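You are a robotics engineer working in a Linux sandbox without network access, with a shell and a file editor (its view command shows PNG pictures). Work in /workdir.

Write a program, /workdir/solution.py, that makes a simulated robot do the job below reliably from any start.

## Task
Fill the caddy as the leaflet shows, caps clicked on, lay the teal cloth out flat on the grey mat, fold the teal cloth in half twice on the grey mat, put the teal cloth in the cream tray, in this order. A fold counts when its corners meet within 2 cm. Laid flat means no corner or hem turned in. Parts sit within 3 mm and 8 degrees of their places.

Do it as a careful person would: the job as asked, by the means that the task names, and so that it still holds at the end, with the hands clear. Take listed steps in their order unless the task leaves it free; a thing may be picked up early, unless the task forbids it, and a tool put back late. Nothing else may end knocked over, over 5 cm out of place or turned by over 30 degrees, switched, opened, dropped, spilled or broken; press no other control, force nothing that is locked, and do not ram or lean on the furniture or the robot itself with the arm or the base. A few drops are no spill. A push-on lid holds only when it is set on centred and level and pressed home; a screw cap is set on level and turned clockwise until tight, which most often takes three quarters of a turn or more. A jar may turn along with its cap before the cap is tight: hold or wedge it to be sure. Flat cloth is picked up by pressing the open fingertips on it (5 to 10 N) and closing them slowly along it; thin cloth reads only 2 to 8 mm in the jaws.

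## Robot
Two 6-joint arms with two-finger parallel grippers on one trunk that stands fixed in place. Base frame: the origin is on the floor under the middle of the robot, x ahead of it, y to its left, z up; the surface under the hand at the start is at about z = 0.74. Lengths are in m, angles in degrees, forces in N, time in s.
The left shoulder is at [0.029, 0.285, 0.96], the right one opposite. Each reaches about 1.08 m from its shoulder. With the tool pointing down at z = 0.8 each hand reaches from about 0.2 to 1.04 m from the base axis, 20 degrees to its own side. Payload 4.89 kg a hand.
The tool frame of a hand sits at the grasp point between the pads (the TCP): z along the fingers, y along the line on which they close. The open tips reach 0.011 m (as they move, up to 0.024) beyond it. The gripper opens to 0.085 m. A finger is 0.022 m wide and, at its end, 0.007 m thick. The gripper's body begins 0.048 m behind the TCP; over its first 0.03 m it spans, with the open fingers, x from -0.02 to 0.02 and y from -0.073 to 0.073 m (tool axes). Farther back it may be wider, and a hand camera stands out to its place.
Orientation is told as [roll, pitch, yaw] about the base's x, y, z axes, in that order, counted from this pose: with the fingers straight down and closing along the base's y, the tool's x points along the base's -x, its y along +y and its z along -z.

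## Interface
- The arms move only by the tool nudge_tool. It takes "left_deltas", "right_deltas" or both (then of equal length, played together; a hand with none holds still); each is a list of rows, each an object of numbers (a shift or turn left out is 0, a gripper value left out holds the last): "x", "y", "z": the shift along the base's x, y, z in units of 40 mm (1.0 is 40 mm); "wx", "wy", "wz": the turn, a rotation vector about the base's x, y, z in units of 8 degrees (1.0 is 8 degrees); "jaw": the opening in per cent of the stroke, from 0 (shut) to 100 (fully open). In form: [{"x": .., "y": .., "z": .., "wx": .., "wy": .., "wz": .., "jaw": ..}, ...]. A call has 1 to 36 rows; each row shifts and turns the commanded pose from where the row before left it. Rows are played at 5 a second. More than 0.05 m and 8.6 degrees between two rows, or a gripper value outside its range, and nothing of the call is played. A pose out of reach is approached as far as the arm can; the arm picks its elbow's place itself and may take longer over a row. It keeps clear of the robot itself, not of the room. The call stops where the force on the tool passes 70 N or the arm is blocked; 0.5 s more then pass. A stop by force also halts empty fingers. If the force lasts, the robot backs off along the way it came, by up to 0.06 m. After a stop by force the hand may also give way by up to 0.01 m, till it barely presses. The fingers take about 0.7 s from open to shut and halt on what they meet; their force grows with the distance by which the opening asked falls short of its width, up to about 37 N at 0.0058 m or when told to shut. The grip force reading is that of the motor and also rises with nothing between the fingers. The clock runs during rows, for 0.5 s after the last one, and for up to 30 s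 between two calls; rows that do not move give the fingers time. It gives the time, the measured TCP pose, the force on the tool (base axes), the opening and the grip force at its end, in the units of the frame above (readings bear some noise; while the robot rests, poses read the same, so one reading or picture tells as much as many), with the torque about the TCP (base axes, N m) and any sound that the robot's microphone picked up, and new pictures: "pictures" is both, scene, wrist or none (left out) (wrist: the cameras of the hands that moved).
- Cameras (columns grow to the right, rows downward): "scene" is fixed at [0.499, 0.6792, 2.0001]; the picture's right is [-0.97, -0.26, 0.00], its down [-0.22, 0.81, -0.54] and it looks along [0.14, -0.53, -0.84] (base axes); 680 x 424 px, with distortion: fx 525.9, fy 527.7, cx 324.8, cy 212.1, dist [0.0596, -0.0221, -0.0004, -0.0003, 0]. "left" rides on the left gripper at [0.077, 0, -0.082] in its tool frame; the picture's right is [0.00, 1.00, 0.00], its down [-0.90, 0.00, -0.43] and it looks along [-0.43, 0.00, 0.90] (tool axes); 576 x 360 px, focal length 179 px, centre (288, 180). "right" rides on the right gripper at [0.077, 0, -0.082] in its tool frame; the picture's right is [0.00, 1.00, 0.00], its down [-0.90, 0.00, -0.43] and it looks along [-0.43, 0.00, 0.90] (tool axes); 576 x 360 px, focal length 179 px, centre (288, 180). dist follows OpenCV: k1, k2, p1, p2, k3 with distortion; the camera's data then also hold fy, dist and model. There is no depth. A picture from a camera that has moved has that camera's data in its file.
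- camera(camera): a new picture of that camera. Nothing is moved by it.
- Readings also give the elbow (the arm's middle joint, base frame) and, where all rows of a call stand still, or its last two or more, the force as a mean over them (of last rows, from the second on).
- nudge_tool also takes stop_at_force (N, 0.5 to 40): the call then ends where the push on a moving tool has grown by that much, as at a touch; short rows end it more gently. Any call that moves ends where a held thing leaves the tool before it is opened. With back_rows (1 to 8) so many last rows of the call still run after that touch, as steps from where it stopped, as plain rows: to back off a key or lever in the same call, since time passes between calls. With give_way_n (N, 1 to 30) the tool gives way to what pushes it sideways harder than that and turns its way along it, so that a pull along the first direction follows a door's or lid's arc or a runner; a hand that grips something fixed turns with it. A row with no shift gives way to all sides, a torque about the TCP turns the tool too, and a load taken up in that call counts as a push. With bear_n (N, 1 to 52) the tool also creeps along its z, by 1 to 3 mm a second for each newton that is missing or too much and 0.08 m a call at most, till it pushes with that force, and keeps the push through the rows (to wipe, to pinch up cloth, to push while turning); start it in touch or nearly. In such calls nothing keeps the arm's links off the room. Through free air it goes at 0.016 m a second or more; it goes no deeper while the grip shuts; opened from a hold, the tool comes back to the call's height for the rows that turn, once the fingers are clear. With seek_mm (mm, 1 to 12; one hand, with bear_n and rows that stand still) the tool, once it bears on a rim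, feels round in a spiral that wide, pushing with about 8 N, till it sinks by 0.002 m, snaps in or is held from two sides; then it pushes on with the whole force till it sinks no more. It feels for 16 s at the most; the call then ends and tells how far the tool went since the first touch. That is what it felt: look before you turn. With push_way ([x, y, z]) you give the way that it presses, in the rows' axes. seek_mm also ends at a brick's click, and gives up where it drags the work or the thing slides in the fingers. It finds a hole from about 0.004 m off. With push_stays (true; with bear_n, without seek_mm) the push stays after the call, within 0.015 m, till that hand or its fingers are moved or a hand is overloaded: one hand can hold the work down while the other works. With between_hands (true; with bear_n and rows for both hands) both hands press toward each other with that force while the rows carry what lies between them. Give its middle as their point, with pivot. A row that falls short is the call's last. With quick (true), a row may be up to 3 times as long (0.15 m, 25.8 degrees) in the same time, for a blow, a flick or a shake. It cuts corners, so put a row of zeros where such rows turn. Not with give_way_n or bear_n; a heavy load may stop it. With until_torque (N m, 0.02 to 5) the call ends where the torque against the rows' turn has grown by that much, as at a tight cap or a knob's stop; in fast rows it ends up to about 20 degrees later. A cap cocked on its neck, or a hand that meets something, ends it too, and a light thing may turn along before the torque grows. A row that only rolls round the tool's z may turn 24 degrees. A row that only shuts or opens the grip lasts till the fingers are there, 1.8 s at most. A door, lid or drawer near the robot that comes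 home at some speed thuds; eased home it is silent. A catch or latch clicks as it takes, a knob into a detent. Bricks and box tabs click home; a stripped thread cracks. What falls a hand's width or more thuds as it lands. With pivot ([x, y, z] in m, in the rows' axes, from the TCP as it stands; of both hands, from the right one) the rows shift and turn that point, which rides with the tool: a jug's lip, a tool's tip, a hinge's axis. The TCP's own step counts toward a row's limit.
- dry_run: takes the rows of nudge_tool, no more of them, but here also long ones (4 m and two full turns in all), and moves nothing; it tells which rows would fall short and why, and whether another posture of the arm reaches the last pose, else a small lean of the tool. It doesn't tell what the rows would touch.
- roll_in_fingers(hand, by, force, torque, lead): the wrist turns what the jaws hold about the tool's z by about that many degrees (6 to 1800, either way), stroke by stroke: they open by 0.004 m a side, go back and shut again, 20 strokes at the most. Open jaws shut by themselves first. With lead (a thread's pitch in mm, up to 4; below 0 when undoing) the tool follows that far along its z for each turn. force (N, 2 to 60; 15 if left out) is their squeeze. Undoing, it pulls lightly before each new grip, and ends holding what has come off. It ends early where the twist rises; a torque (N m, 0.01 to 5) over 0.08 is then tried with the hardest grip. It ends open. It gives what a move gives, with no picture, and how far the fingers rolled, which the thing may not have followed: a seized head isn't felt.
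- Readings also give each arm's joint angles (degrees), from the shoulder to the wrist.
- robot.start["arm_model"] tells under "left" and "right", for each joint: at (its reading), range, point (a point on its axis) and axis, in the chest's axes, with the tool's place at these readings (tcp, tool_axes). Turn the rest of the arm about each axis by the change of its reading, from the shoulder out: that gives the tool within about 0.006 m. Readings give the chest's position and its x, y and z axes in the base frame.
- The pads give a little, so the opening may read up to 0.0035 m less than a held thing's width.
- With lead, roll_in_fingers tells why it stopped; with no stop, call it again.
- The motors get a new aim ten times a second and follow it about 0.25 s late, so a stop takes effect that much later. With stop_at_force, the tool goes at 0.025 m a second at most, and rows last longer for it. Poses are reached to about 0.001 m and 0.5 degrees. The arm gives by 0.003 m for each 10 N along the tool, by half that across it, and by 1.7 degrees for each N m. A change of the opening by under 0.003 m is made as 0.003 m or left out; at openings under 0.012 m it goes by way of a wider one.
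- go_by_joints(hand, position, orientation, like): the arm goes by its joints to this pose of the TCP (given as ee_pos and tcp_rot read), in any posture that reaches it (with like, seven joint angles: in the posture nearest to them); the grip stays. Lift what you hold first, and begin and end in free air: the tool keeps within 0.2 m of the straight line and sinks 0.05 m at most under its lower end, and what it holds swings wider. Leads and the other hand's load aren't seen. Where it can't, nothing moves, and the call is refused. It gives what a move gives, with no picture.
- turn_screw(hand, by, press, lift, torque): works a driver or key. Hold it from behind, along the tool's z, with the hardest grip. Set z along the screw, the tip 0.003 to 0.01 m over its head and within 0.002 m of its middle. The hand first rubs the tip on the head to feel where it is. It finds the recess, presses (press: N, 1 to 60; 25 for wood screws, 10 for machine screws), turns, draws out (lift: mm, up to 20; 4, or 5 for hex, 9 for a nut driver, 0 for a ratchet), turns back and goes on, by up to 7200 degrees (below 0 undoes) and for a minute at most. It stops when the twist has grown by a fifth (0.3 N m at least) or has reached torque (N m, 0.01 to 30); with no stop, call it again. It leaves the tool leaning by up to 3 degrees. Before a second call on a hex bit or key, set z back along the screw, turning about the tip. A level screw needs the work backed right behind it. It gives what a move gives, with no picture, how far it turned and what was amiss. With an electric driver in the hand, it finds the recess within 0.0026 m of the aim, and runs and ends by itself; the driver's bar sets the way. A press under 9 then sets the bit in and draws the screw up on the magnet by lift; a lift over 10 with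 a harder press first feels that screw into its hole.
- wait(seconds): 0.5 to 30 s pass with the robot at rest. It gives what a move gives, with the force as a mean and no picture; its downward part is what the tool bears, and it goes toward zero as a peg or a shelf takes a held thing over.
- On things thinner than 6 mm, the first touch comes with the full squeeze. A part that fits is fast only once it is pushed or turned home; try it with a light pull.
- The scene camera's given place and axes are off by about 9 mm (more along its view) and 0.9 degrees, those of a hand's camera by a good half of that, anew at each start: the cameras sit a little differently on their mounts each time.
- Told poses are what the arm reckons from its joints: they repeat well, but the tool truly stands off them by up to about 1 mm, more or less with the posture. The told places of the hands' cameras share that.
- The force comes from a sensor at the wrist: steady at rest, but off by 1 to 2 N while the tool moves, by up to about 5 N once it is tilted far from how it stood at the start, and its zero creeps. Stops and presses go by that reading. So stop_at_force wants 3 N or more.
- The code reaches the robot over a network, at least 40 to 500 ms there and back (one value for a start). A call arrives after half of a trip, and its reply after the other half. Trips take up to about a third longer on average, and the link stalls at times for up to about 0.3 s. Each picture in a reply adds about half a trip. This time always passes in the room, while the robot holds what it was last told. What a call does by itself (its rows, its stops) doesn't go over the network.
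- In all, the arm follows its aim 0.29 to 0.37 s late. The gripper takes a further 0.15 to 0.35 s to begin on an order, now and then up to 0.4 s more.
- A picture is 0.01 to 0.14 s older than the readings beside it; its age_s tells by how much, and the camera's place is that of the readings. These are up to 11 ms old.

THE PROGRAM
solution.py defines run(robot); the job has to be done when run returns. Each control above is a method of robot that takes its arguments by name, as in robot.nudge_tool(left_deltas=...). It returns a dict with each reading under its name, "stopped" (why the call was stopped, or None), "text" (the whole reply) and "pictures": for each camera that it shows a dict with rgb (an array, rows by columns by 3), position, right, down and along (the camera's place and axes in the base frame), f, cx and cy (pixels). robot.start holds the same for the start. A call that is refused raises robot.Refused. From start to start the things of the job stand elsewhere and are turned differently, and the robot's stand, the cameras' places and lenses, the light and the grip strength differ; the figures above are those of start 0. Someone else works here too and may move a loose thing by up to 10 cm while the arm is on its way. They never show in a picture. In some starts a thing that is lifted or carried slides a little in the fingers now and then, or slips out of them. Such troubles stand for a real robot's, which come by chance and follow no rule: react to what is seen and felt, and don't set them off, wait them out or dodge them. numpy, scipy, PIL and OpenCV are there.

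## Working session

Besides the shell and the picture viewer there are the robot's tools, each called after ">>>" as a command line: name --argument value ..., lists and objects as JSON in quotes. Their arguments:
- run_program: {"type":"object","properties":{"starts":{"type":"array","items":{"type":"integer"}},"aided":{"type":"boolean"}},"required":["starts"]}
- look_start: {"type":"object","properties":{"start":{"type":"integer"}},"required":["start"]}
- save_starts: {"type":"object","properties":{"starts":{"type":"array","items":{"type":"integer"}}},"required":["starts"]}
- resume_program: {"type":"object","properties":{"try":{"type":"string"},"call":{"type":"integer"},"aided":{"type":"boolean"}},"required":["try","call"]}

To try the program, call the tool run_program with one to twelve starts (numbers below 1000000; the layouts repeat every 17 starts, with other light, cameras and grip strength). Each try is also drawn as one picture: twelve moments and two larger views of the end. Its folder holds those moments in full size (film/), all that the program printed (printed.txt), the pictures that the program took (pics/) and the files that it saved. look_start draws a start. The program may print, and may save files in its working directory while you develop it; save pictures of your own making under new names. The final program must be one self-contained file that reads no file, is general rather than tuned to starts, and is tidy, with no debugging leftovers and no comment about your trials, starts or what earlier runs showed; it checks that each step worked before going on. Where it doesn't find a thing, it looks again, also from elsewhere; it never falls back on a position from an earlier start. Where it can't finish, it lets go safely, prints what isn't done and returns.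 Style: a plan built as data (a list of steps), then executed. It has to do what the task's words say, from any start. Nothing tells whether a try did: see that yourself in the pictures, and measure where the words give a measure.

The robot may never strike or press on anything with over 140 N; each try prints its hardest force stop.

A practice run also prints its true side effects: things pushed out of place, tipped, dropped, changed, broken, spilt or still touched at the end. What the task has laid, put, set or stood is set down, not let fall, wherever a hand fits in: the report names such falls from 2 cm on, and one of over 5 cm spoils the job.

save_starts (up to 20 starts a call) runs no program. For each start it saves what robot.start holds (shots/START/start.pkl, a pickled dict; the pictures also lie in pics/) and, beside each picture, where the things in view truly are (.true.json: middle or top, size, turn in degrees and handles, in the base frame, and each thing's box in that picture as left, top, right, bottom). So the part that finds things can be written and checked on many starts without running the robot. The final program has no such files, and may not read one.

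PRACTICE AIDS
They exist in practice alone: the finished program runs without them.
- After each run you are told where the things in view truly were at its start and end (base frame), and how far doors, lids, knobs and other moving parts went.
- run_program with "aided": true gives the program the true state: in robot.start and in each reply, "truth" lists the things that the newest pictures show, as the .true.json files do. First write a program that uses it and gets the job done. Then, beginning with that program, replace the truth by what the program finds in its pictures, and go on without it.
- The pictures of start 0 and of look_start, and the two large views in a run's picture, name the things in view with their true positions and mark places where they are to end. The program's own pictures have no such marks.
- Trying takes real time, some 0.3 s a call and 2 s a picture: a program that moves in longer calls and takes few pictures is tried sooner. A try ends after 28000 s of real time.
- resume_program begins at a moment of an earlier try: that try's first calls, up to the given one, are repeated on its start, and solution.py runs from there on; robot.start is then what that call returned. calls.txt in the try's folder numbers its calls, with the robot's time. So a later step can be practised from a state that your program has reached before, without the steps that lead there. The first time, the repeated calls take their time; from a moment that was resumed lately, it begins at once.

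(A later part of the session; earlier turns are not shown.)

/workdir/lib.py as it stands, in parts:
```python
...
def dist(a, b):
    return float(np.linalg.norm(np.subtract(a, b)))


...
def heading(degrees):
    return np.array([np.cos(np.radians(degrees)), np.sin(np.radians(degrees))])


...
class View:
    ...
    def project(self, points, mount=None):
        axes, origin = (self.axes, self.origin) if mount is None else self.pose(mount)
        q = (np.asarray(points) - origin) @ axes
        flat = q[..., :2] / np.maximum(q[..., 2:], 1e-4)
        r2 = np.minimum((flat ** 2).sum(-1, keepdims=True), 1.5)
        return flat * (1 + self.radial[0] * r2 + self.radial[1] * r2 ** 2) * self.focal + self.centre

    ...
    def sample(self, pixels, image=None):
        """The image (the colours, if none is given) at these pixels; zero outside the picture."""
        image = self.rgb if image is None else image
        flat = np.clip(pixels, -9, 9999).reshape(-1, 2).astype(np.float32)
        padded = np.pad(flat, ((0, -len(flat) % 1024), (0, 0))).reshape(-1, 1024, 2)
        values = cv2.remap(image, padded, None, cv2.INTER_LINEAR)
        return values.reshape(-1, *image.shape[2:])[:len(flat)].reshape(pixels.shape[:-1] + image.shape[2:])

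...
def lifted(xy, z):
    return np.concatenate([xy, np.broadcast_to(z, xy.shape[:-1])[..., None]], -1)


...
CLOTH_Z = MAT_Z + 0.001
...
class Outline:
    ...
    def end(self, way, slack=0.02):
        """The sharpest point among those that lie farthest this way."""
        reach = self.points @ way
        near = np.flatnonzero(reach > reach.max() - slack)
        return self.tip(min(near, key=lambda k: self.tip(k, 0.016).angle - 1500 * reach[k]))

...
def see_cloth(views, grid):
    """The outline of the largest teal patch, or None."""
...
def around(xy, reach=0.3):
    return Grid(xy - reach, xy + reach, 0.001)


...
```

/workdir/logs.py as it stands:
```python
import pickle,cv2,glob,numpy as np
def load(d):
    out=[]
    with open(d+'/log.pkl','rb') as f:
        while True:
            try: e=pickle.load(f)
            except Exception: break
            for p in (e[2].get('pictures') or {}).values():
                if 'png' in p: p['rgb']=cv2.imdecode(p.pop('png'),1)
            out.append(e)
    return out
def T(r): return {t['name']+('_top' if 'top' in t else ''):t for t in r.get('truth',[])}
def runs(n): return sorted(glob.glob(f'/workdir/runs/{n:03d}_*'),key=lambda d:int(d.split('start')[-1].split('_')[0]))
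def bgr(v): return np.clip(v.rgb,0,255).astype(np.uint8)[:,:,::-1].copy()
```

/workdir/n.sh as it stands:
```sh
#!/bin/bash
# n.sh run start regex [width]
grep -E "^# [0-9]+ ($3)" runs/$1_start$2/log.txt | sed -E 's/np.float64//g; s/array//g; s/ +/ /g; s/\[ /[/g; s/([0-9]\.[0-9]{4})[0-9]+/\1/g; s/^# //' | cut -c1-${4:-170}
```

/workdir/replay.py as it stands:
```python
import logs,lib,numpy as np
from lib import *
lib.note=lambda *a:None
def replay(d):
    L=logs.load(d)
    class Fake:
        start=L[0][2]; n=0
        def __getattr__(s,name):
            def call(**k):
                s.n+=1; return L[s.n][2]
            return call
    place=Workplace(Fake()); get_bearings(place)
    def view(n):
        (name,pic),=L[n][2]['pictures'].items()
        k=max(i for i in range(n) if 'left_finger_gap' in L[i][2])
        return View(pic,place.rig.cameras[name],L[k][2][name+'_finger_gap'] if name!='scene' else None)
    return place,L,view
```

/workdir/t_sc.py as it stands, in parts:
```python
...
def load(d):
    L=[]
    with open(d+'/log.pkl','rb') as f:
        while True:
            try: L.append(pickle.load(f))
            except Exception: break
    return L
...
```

View /workdir/v/a.png

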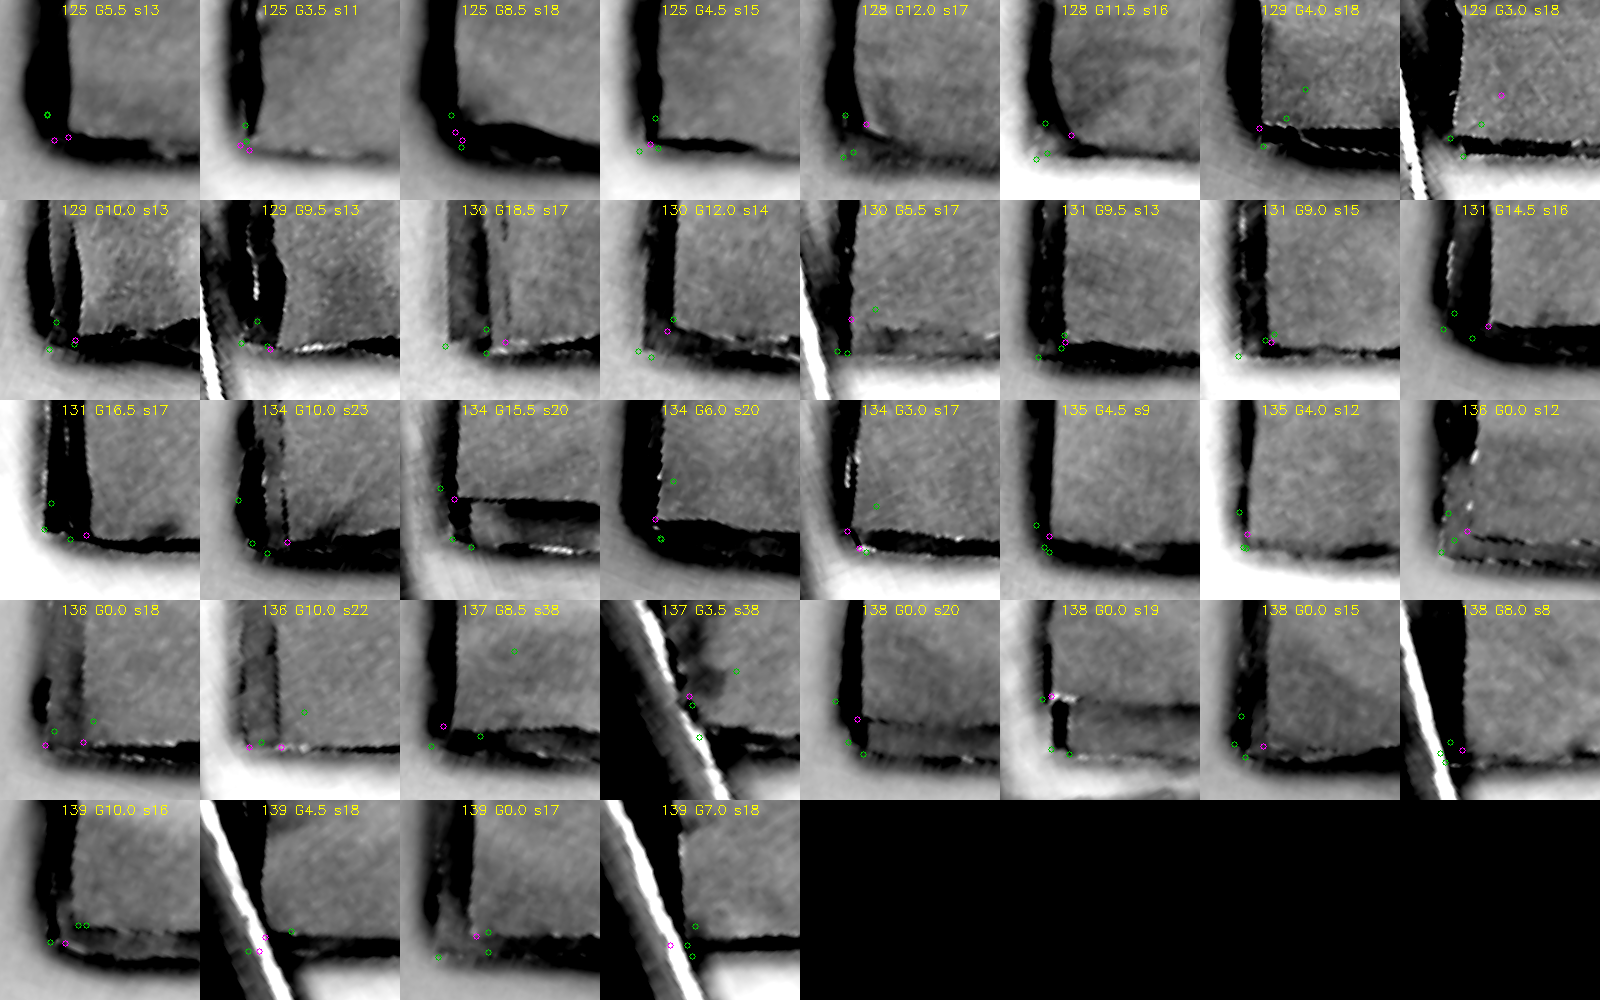

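```bash
cd /workdir; ./n.sh 070 137 'strip|slides|ERR|foldedge|quad' 210 | tail -28; cat > t_stack3.py <<'E'
import pickle
from replay import *
def corner_gap2(view, corner, inward, thr=.05, pct=50):
    outline = see_cloth([view], around(corner, 0.06))
    tip, steps = outline.end(-heading(inward), 0.002).xy, np.arange(0.0, 0.03, 0.0005)
    out=[]
    for side in (45,-45):
        way, hem = heading(inward+side), heading(inward-side)
        bases = tip + np.arange(0.012, 0.032, 0.001)[:, None, None] * hem
        inner, outer = (view.sample(view.project(lifted(bases + way * (steps[:, None] + s), CLOTH_Z)))[..., 1] + 1 for s in (0.0012, -0.0012))
        contrast = ndimage.uniform_filter1d(np.log(inner / outer), 7, axis=0)
        noise=np.abs(contrast[:,-14:]).mean()
        out.append(np.percentile(np.max(steps * (contrast > max(thr,3.5*noise)), 1), pct))
    return np.array(out)
for s,G,v,corner,inward,c in pickle.load(open('v/stack70.pkl','rb')):
    top=c[np.argmax(c[:,2])]
    r=[corner_gap2(v,corner,inward,t)*1000 for t in (.035,.05)]
    print(s,G,'spread',round(1000*max(dist(a,b) for a in c for b in c)),'top',round(1000*max(dist(top,b) for b in c)),[(np.round(x),round(np.hypot(*x))) for x in r])
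E
python3 t_stack3.py | sed 's/array//g'
```

```text
666 quad [0.2978 0.2902 0.2957 0.2915] 0.0022 [0.0047 0.0037 0.0022 0.0086] 0.6 0 [-0.0228 -0.0056]
690 quad [0.2978 0.2916 0.2966 0.2938] 0.0021 [0.0045 0.0046 0.0016 0.0096] 0.2 0 [-0.0225 -0.0047]
710 strip [0.1492 0.2922 0.155 0.2993] 71.7 bared [1.5 1.75 2. ] ends [1.7672 7.2672]
710 ERR [(0, 148, (4.0)), (-1, -138, (3.0)), (1, -152, (4.0)), (0, 143, (3.0))]
710 slides {'left': ([-0.0059, -0.0083]), 'right': ([-0.0056, -0.0083])}
719 strip [0.1487 0.2917 0.1464 0.295 ] 71.4 bared [5.5 4.4924 3.5 ] ends [4.425 1.675]
719 ERR [(-2, 143, (9.0)), (-5, -142, (5.0)), (5, -147, (5.0)), (3, 147, (6.0))]
719 slides {'left': ([-0.0022, -0. ]), 'right': ([-0.0038, -0. ])}
728 strip [0.15 0.2911 0.1459 0.2946] 71.6 bared [7. 4.9847 3. ] ends [4.625 2.525]
728 ERR [(-3, 143, (9.0)), (-6, -142, (5.0)), (5, -147, (4.0)), (4, 146, (5.0))]
728 slides {'left': ([-0.001 , -0.0018]), 'right': ([-0.004 , -0.0018])}
737 strip [0.15 0.2913 0.1457 0.2943] 71.7 bared [7. 5.25 3.5 ] ends [4.35 1.275]
737 ERR [(-2, 142, (8.0)), (-7, -142, (5.0)), (4, -147, (4.0)), (4, 146, (6.0))]
737 slides {'left': ([-0.0009, 0.0003]), 'right': ([-0.0036, 0.0003])}
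745 strip [0.15 0.2912 0.1462 0.2939] 71.7 bared [7.5 5.25 3. ] ends [3.5 2.1]
745 ERR [(-2, 144, (8.0)), (-7, -142, (5.0)), (4, -147, (4.0)), (5, 146, (6.0))]
745 slides {'left': ([-0.0005, -0.0021]), 'right': ([-0.004 , -0.0021])}
754 strip [0.1499 0.2909 0.1451 0.2955] 71.5 bared [7.5 5.9885 4.5 ] ends [5.475 1.775]
754 ERR [(-2, 143, (6.0)), (-8, -143, (4.0)), (5, -146, (5.0)), (5, 147, (6.0))]
754 slides {'left': ([-0.0004, 0.0009]), 'right': ([-0.0027, 0.0009])}
762 strip [0.15 0.2909 0.1466 0.2944] 71.9 bared [6. 6.75 7.5 ] ends [4.95 1.775]
762 ERR [(-1, 143, (6.0)), (-9, -143, (4.0)), (4, -147, (5.0)), (6, 146, (5.0))]
765 foldedge 6.3 144.5
782 quad [0.1561 0.1566 0.1558 0.1488] 0.0014 [0.0064 0.0025 0.0122 0.007 ] 2.3 3 [-0.0569 0.0489]
782 ERR [(-5, 8, (6.0)), (20, -14, (2.0)), (-5, -4, (1.0)), (-10, 11, (4.0))]
793 quad [0.1551 0.157 0.1572 0.148 ] 0.0016 [0.0043 0.003 0.012 0.0083] 1.3 3 [-0.0567 0.0487]
793 ERR [(-5, 8, (6.0)), (20, -14, (2.0)), (-5, -4, (1.0)), (-10, 11, (4.0))]
812 ERR [(1, 10, (27.0)), (7, -20, (4.0)), (-7, 1, (9.0)), (-1, 9, (26.0))]
125 5.5 spread 13 top 13 [(([5., 6.]), 8), (([1., 6.]), 6)]
125 3.5 spread 11 top 10 [(([0., 6.]), 6), (([0., 6.]), 6)]
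125 8.5 spread 18 top 18 [(([7., 0.]), 7), (([6., 0.]), 6)]
125 4.5 spread 15 top 13 [(([1., 6.]), 6), (([1., 5.]), 5)]
128 12.0 spread 17 top 17 [(([ 2., 13.]), 13), (([ 2., 13.]), 13)]
128 11.5 spread 16 top 16 [(([2., 4.]), 5), (([2., 4.]), 5)]
129 4.0 spread 18 top 18 [(([2., 3.]), 4), (([2., 3.]), 4)]
129 3.0 spread 18 top 18 [(([2., 0.]), 2), (([2., 0.]), 2)]
129 10.0 spread 13 top 13 [(([8., 8.]), 11), (([8., 8.]), 11)]
129 9.5 spread 13 top 13 [(([2., 9.]), 9), (([2., 9.]), 9)]
130 18.5 spread 17 top 17 [(([18., 12.]), 21), (([ 2., 12.]), 12)]
130 12.0 spread 14 top 10 [(([6., 8.]), 9), (([6., 8.]), 9)]
130 5.5 spread 17 top 12 [(([8., 4.]), 9), (([8., 4.]), 8)]
131 9.5 spread 13 top 11 [(([5., 7.]), 8), (([5., 7.]), 8)]
131 9.0 spread 15 top 11 [(([3., 7.]), 7), (([3., 7.]), 7)]
131 14.5 spread 16 top 16 [(([ 0., 14.]), 14), (([ 0., 14.]), 14)]
131 16.5 spread 17 top 17 [(([ 0., 12.]), 12), (([ 0., 12.]), 12)]
134 10.0 spread 23 top 23 [(([16.,  8.]), 17), (([16.,  8.]), 17)]
134 15.5 spread 20 top 16 [(([13.,  0.]), 13), (([13.,  0.]), 13)]
134 6.0 spread 20 top 16 [(([5., 2.]), 5), (([5., 2.]), 5)]
134 3.0 spread 17 top 16 [(([3., 0.]), 3), (([3., 0.]), 3)]
135 4.5 spread 9 top 9 [(([1., 4.]), 4), (([1., 4.]), 4)]
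135 4.0 spread 12 top 10 [(([2., 0.]), 2), (([2., 0.]), 2)]
136 0.0 spread 12 top 9 [(([ 4., 10.]), 10), (([ 4., 10.]), 10)]
136 0.0 spread 18 top 11 [(([ 2., 10.]), 10), (([ 2., 10.]), 10)]
136 10.0 spread 22 top 15 [(([ 0., 10.]), 10), (([ 0., 10.]), 10)]
137 8.5 spread 38 top 33 [(([8., 5.]), 9), (([8., 5.]), 9)]
137 3.5 spread 38 top 38 [(([0., 4.]), 4), (([0., 2.]), 2)]
138 0.0 spread 20 top 12 [(([0., 2.]), 2), (([0., 2.]), 2)]
138 0.0 spread 19 top 17 [(([16.,  0.]), 16), (([16.,  0.]), 16)]
138 0.0 spread 15 top 13 [(([0., 7.]), 7), (([0., 7.]), 7)]
138 8.0 spread 8 top 6 [(([2., 5.]), 5), (([2., 5.]), 5)]
139 10.0 spread 16 top 16 [(([5., 4.]), 7), (([5., 4.]), 6)]
139 4.5 spread 18 top 18 [(([3., 0.]), 3), (([3., 0.]), 3)]
139 0.0 spread 17 top 12 [(([ 7., 10.]), 12), (([ 7., 10.]), 12)]
139 7.0 spread 18 top 18 [(([16.,  0.]), 16), (([5., 0.]), 5)]
```

```bash
cd /workdir; cat dev/x_util.py dev/devlog.py dev/x_all.py mk.sh; grep -n "DEV" dev/[a-i]_*.py | grep -v "note(" | cut -c1-200
```

```text
def truth(): return np.array(SPY.truth['teal cloth']['own_corners'])
def held(place):
    if 'teal cloth' not in SPY.truth: return None
    c=truth()-MAT_Z*UP; out={}
    for h in HANDS:
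        if place.rig.gap(h)<.01:
            d=np.linalg.norm(c-tips_of(place.rig,h),axis=1); out[h[0]]=(int(d.argmin()),int(d.min()*1000))
    return out
def handpics(place,name):
    ims=[np.clip(place.rig.look(h).raw[90:290,188:388,::-1],0,255).astype(np.uint8) for h in HANDS]
    keep(name,np.vstack([cv2.resize(i,(400,400))[100:300] for i in ims]))
def scenepic(place,name,z=.8,xy=None):
    v=place.rig.look('scene'); u,w=v.project(at(place.spot(0,0) if xy is None else xy,z)).astype(int)
    keep(name,cv2.resize(np.clip(v.raw[max(w-100,0):w+100,max(u-100,0):u+100,::-1],0,255).astype(np.uint8),(400,400),interpolation=cv2.INTER_CUBIC))
def crop(place,h,name,label=''):
    im=cv2.resize(np.clip(place.rig.look(h).raw[100:280,198:378,::-1],0,255).astype(np.uint8),(400,400),interpolation=cv2.INTER_CUBIC)
    cv2.putText(im,label,(2,394),0,.7,(255,255,0),2); keep(name,im)
def status(place,name):
    o=overview(place); show(name,o,[],place.spot(-.02,0)); return o
def plough(place,h,edge,out,gap,lean0,lean1,fixed,force=8,outside=.004,about=0,tilt=0):
    """outer finger's pad starts `outside` beyond the edge; fixed=1: inner finger stays, 0: symmetric"""
    rig=place.rig; yaw=closing_along(out,about)
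    def pose(g,lean):
        ax=turn(at(out,0)*tilt)@down(yaw,-lean*out); s=np.sign(ax[:2,1]@out)
        pad=edge+(outside-(gap-g)*(1+fixed)/2)*out
        tip=at(pad,MAT_Z)+.007*np.sin(np.radians(lean))*UP+.011*abs(ax[2,0])*UP
        return Pose(tip-s*ax[:,1]*g/2-tip_reach(g)*ax[:,2],ax,g)
    p=pose(gap,lean0)
    place.fly(LOW_TRAVEL_Z,**{h:p._replace(position=p.position+.035*UP)})
    rig.shift(.015,1,**{h:p._replace(position=p.position+.006*UP)})
    rig.play({h:[{}]*5},bear_n=force,push_way=DOWNWARD)
    dz=rig.position(h)[2]-p.position[2]; note('press',round(dz*1000,1),rig.force(h),rig.reply[h+'_moment'])
    path=[pose(g,l) for g,l in zip(np.linspace(gap,0,11)[1:],np.linspace(lean0,lean1,11)[1:])]
    path=[q._replace(position=at(q.position,rig.position(h)[2]+q.position[2]-p.position[2])) for q in path]
    rig.go(h,*path,still=2,bear_n=force,push_way=DOWNWARD)
    rig.shift(.008,2,**{h:Pose(rig.position(h)+.016*UP,gap=0.0)})
    return rig.gap(h)
def errors(angle):
    c=truth(); loc=(c[:,:2]-c[:,:2].mean(0))@frame(angle)
    note('ERR',[(int(round(1000*a)),int(round(1000*b)),round(1000*(z-MAT_Z),1)) for (a,b),z in zip(loc,c[:,2])])
def hang(place,name):
    place.rig.look('scene'); c=truth()-MAT_Z*UP; hs=[h for h in HANDS if place.rig.gap(h)<.012]
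    note('hang',name,np.round(1000*(tips_of(place.rig,hs[0])[2]-c[:,2])).astype(int) if hs else None,[int(1000*dist(c[i],c[j])) for i,j in ((0,1),(1,2),(2,3),(3,0),(0,2),(1,3))])
class TimeUp(Exception): pass
def limit(place,seconds):
    fly=place.fly
    def capped(*a,**k):
        if place.rig.reply['time']>seconds: raise TimeUp()
        return fly(*a,**k)
    place.fly=capped

def true_thing(thing):
    n={'putty pot':'cleaning putty pot'}.get(thing.name,thing.name.replace(' cap',' bottle cap'))
    return SPY.truth.get(n)
def off(thing,xy):
    t=true_thing(thing)
    return None if t is None or xy is None else np.round((np.array(xy[:2])-t['centre'][:2])*1000,1)
def true_of(thing):
    t=true_thing(thing); return t and (t['centre'],t['tilt'],t['foot_top_z'][0])
def inhand(rig,thing):
    t=true_thing(thing); return t and (np.round(rig.axes(WORKER).T@(np.array(t['centre'])-rig.position(WORKER))*1000,1),t['tilt'])
def corner_state(place,name):
    place.rig.look('scene'); c=truth()
    note('STATE',name,np.round((c[:,2]-MAT_Z)*1000).astype(int),[int(1000*dist(c[i,:2],c[j,:2])) for i,j in ((0,1),(1,2),(2,3),(3,0),(0,2),(1,3))])
    return c
def closeup(place,h,xy,name,yaw=0,z=.8,lean=(0,0),back=.0):
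    ax=down(yaw,lean)
    v=place.look_from(h,Pose(at(xy+back*heading(yaw),z),place.rig.leaning(h,at(xy,z),ax),STROKE),.84)
    u,w=v.project(at(xy,MAT_Z)).astype(int); r=60
    im=np.clip(v.raw[max(w-r,0):w+r,max(u-r,0):u+r,::-1],0,255).astype(np.uint8)
    keep(name,cv2.resize(im,(400,400),interpolation=cv2.INTER_CUBIC))

def fake_caddy(place):
    place.caddy=Caddy(place.spot(.083,-.34),place.mat.yaw); place.placed={t:SOCKET_FLOOR_Z for t in [*BOTTLES.values(),*TOOLS]}
def variant():
    q=open('/workdir/queue.txt').read().split('\n'); open('/workdir/queue.txt','w').write('\n'.join(q[1:])); note('VARIANT',q[0]); return eval('dict('+q[0]+')')
def wide(place,name):
    for h in HANDS:
        keep(name,cv2.resize(np.clip(place.rig.look(h).raw[20:300,148:428,::-1],0,255).astype(np.uint8),(400,400),interpolation=cv2.INTER_CUBIC))
class Layers:
    """truth of the four corners, bottom to top, as (ahead, outward, z) from a reference point"""
    def __init__(s,place,quad,first):
        c=truth(); s.place=place; s.side=SIDE[opener(place)]
        ahead=np.argsort(c[:,:2]@heading(first)); top,bottom=ahead[:2],ahead[2:]
        key=lambda k:c[k,:2]@heading(quad.yaw)
        s.order=[*sorted(bottom,key=key),*sorted(top,key=key)[::-1]]; s.ref=np.zeros(2)
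    def xy(s): return truth()[s.order][:,:2]
    def say(s,tag,look=True,ref=None):
        if look: s.place.rig.look('scene')
        c=truth()[s.order]; loc=(c[:,:2]-(s.ref if ref is None else ref))@frame(s.place.mat.yaw)*[1,s.side]
        sp=max(dist(a,b) for a in c for b in c)
        note('LAY',f'{tag:7}',' | '.join(f'{1000*a:4.0f} {1000*b:3.0f} {1000*(z-MAT_Z):2.0f}' for (a,b),z in zip(loc,c[:,2])),f' s{1000*sp:.0f}')
def closeup_of(v,c):
    u,w=v.project(at(c,MAT_Z)).astype(int); r=50
    keep('cu',cv2.resize(np.clip(v.raw[max(w-r,0):w+r,max(u-r,0):u+r,::-1],0,255).astype(np.uint8),(400,400),interpolation=cv2.INTER_CUBIC))

import pickle as _pickle, time as _time, traceback as _tb, builtins as _bi, sys as _sys
class _Spy:
    def __init__(s, robot):
        s._r=robot; s.start=robot.start; s.Refused=robot.Refused; s.n=0; s.f=open('log.pkl','wb'); s.t=open('log.txt','w'); s.truth={}
        s._put(('start',{},robot.start))
    def _put(s,e):
        name,k,r=e; r=dict(r)
        for t in r.get('truth',[]): s.truth[t['name']+('_top' if 'top' in t else '')]=t
        if r.get('pictures'):
            r['pictures']={c:{**{a:b for a,b in p.items() if a!='rgb'},'png':cv2.imencode('.png',np.asarray(p['rgb']))[1]} for c,p in r['pictures'].items()}
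        _pickle.dump((name,k,r),s.f); s.f.flush()
    def note(s,*a):
        with np.printoptions(precision=4,suppress=True): _bi.print('#',s.n,*a,file=s.t,flush=True)
    def __getattr__(s,name):
        fn=getattr(s._r,name)
        def call(**k):
            r=fn(**k); s.n+=1; s._put((name,k,r))
            who=_sys._getframe(1); names=[]
            while who and len(names)<7: names.append(who.f_code.co_name); who=who.f_back
            names=[n for n in names if n not in('play','move','go','look','run','_run','<module>','<listcomp>','<genexpr>')][:2]
            line=f"{s.n} {r.get('time','')} {name[:5]} {'<'.join(names)} {k.get('camera','')}"
            for h in('left','right'):
                if h+'_deltas' in k or (name=='wait'): line+=f" {h[0].upper()} {r[h+'_ee_pos']} {r[h+'_tcp_rot']} F{r.get(h+'_mean force',r[h+'_contact_force'])} g{r[h+'_finger_gap']} {r[h+'_grasp_force']}"
            known=('time','left_','right_','chest','left joints','right joints','taken')
            line+=' '+' | '.join(l.replace('the force on the tool changed by as much as was asked; the commanded pose now lies on the row','TOUCH@').split('@')[0][:150] for l in r['text'].split('\n') if not l.startswith(known+('stops so far','hardest')))
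            c=[t for t in r.get('truth',[]) if t['name']=='teal cloth']
            if c and CLOTHLOG: line+=f"\n      cloth {c[0]['own_corners']} {c[0]['lies_open']} {c[0]['top_z']}"
            _bi.print(line,file=s.t,flush=True)
            return r
        return call
CLOTHLOG=False
SPY=None
def note(*a):
    if SPY: SPY.note(*a)
    else: _bi.print(*a)
def keep(name,img):
    if SPY: cv2.imwrite(f'{SPY.n:04d}_{name}.png',img)
_run=run
def run(robot):
    global SPY
    SPY=_Spy(robot); t=_time.time()
    try: _run(SPY)
    except Exception: note(_tb.format_exc()); _bi.print('CRASH',_tb.format_exc()[-400:])
    _bi.print('real',round(_time.time()-t))
def resume(robot, folder):
    import os
    L=[]
    with open('/workdir/runs/'+folder+'/log.pkl','rb') as f:
        while len(L)<60:
            try: e=_pickle.load(f)
            except Exception: break
            for p in (e[2].get('pictures') or {}).values():
                if 'png' in p: p['rgb']=cv2.imdecode(p.pop('png'),1)
            L.append(e)
    class Fake:
        start=L[0][2]; n=0
        def __getattr__(s,name):
            def call(**k):
                s.n+=1; return L[s.n][2]
            return call
    place=Workplace(Fake()); get_bearings(place)
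    place.rig.robot=robot; place.rig.reply=robot.wait(seconds=0.5)
    return place
def cloth_truth(place,name='scene'):
    place.rig.look(name); t=SPY.truth['teal cloth']; return np.array(t['own_corners'])
def run(robot):
    global CLOTHLOG; CLOTHLOG=False
    place=Workplace(robot); rig=place.rig
    get_bearings(place)
    try:
        measure_caddy(place)
        for f,t in [(set_in_socket,t) for t in BOTTLES.values()]+[(put_cap_on,c) for c in CAPS]+[(set_in_socket,t) for t in TOOLS]:
            try: f(place,t)
            except Failed as e: note('FAILED',e); print(e)
        check_caddy(place)
    except Exception: note('CRASH',_tb.format_exc()); print('caddy crash')
    note('DONE caddy',rig.reply['time'])
    limit(place,rig.reply['time']+800)
    for again in range(2):
        try:
            for step in (lay_flat,fold_once,fold_again,put_in_tray):
                step(place); note('DONE',step.__name__,rig.reply['time'])
            break
        except Lost as e: note('END',repr(e)); print(e); let_cloth_go(place)
        except (TimeUp,Failed) as e: note('END',repr(e)); print(repr(e)); break
#!/bin/bash
# usage: mk.sh main-file...   (development build with logging)
cd /workdir; cat dev/[a-m]_*.py > lib.py; cat lib.py "$@" dev/devlog.py > solution.py; python3 -m py_compile solution.py
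printf 'def note(*a): print(*a)\ndef keep(n,i): cv2.imwrite("/workdir/v/k_"+n+".png",i)\n' >> lib.py
dev/b_view.py:241:    calibrate.fit = fit  #DEV
dev/d_parts.py:102:    find_caddy.score = score  #DEV
dev/d_parts.py:133:    fit_caddy.fit = fit; fit_caddy.marks = marks  #DEV
dev/g_cloth.py:99:    outline.views = views  #DEV
dev/g_cloth.py:107:def show(name, outline, marks=(), middle=None, reach=0.23):  #DEV
dev/g_cloth.py:108:    middle = outline.centre if middle is None else middle  #DEV
dev/g_cloth.py:109:    grid = Grid(middle - reach, middle + reach, reach / 200)  #DEV
dev/g_cloth.py:110:    total, count = 0, 0  #DEV
dev/g_cloth.py:111:    for view in outline.views:  #DEV
dev/g_cloth.py:112:        pixels = grid.pixels(view, CLOTH_Z); w = view.sees(pixels)[..., None] + 1e-6 * view.sample(pixels, np.ones_like(view.clear))[..., None]; w = w / np.linalg.norm(lifted(grid.x
dev/g_cloth.py:113:        total, count = total + view.sample(pixels) * w, count + w  #DEV
dev/g_cloth.py:114:    image = np.clip(total / (count + 1e-9), 0, 255).astype(np.uint8)[:400, :400][::-1, ::-1, ::-1].copy()  #DEV
dev/g_cloth.py:115:    dot = lambda xy: tuple(399 - int(v) for v in np.round(grid.index(xy))[::-1])  #DEV
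dev/g_cloth.py:116:    for p in outline.points[::3]: cv2.circle(image, dot(p), 0, (0, 255, 255))  #DEV
dev/g_cloth.py:117:    for p in marks: cv2.circle(image, dot(p), 3, (0, 0, 255), -1)  #DEV
dev/g_cloth.py:118:    t = getattr(globals().get('SPY'), 'truth', {}).get('teal cloth')  #DEV
dev/g_cloth.py:119:    for k, p in enumerate(t['own_corners'] if t else []):  #DEV
dev/g_cloth.py:120:        cv2.circle(image, dot(p[:2]), 4, (255, 0, 255), 1); cv2.putText(image, str(k), dot(np.array(p[:2]) + [0, .008]), 0, .4, (255, 0, 255))  #DEV
dev/g_cloth.py:121:    if t:  #DEV
dev/g_cloth.py:122:        c = np.array(t['own_corners']); d = [int(1000 * dist(c[i], c[j])) for i, j in ((0, 1), (1, 2), (2, 3), (3, 0), (0, 2), (1, 3))]  #DEV
dev/g_cloth.py:123:        cv2.putText(image, f"{t['lies_open']} {d}", (2, 394), 0, .5, (255, 255, 0), 1)  #DEV
dev/g_cloth.py:125:    keep(name, image)  #DEV
dev/i_spread.py:58:        show('trail', outline, [tip.xy], place.spot(LANE, 0.03))  #DEV
dev/i_spread.py:113:    show('triangle', outline, [tip.xy], place.spot(-.02, 0))  #DEV
dev/i_spread.py:196:    show('edge', outline, [g[0] for g in grips.values()], place.spot(-.06, 0))  #DEV
dev/i_spread.py:235:        wide(place, 'curl')  #DEV
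dev/i_spread.py:265:    show('heap', outline, [tip.xy])  #DEV
dev/i_spread.py:312:        show('laid', outline, quad.corners, place.spot(-.02, 0))  #DEV
```

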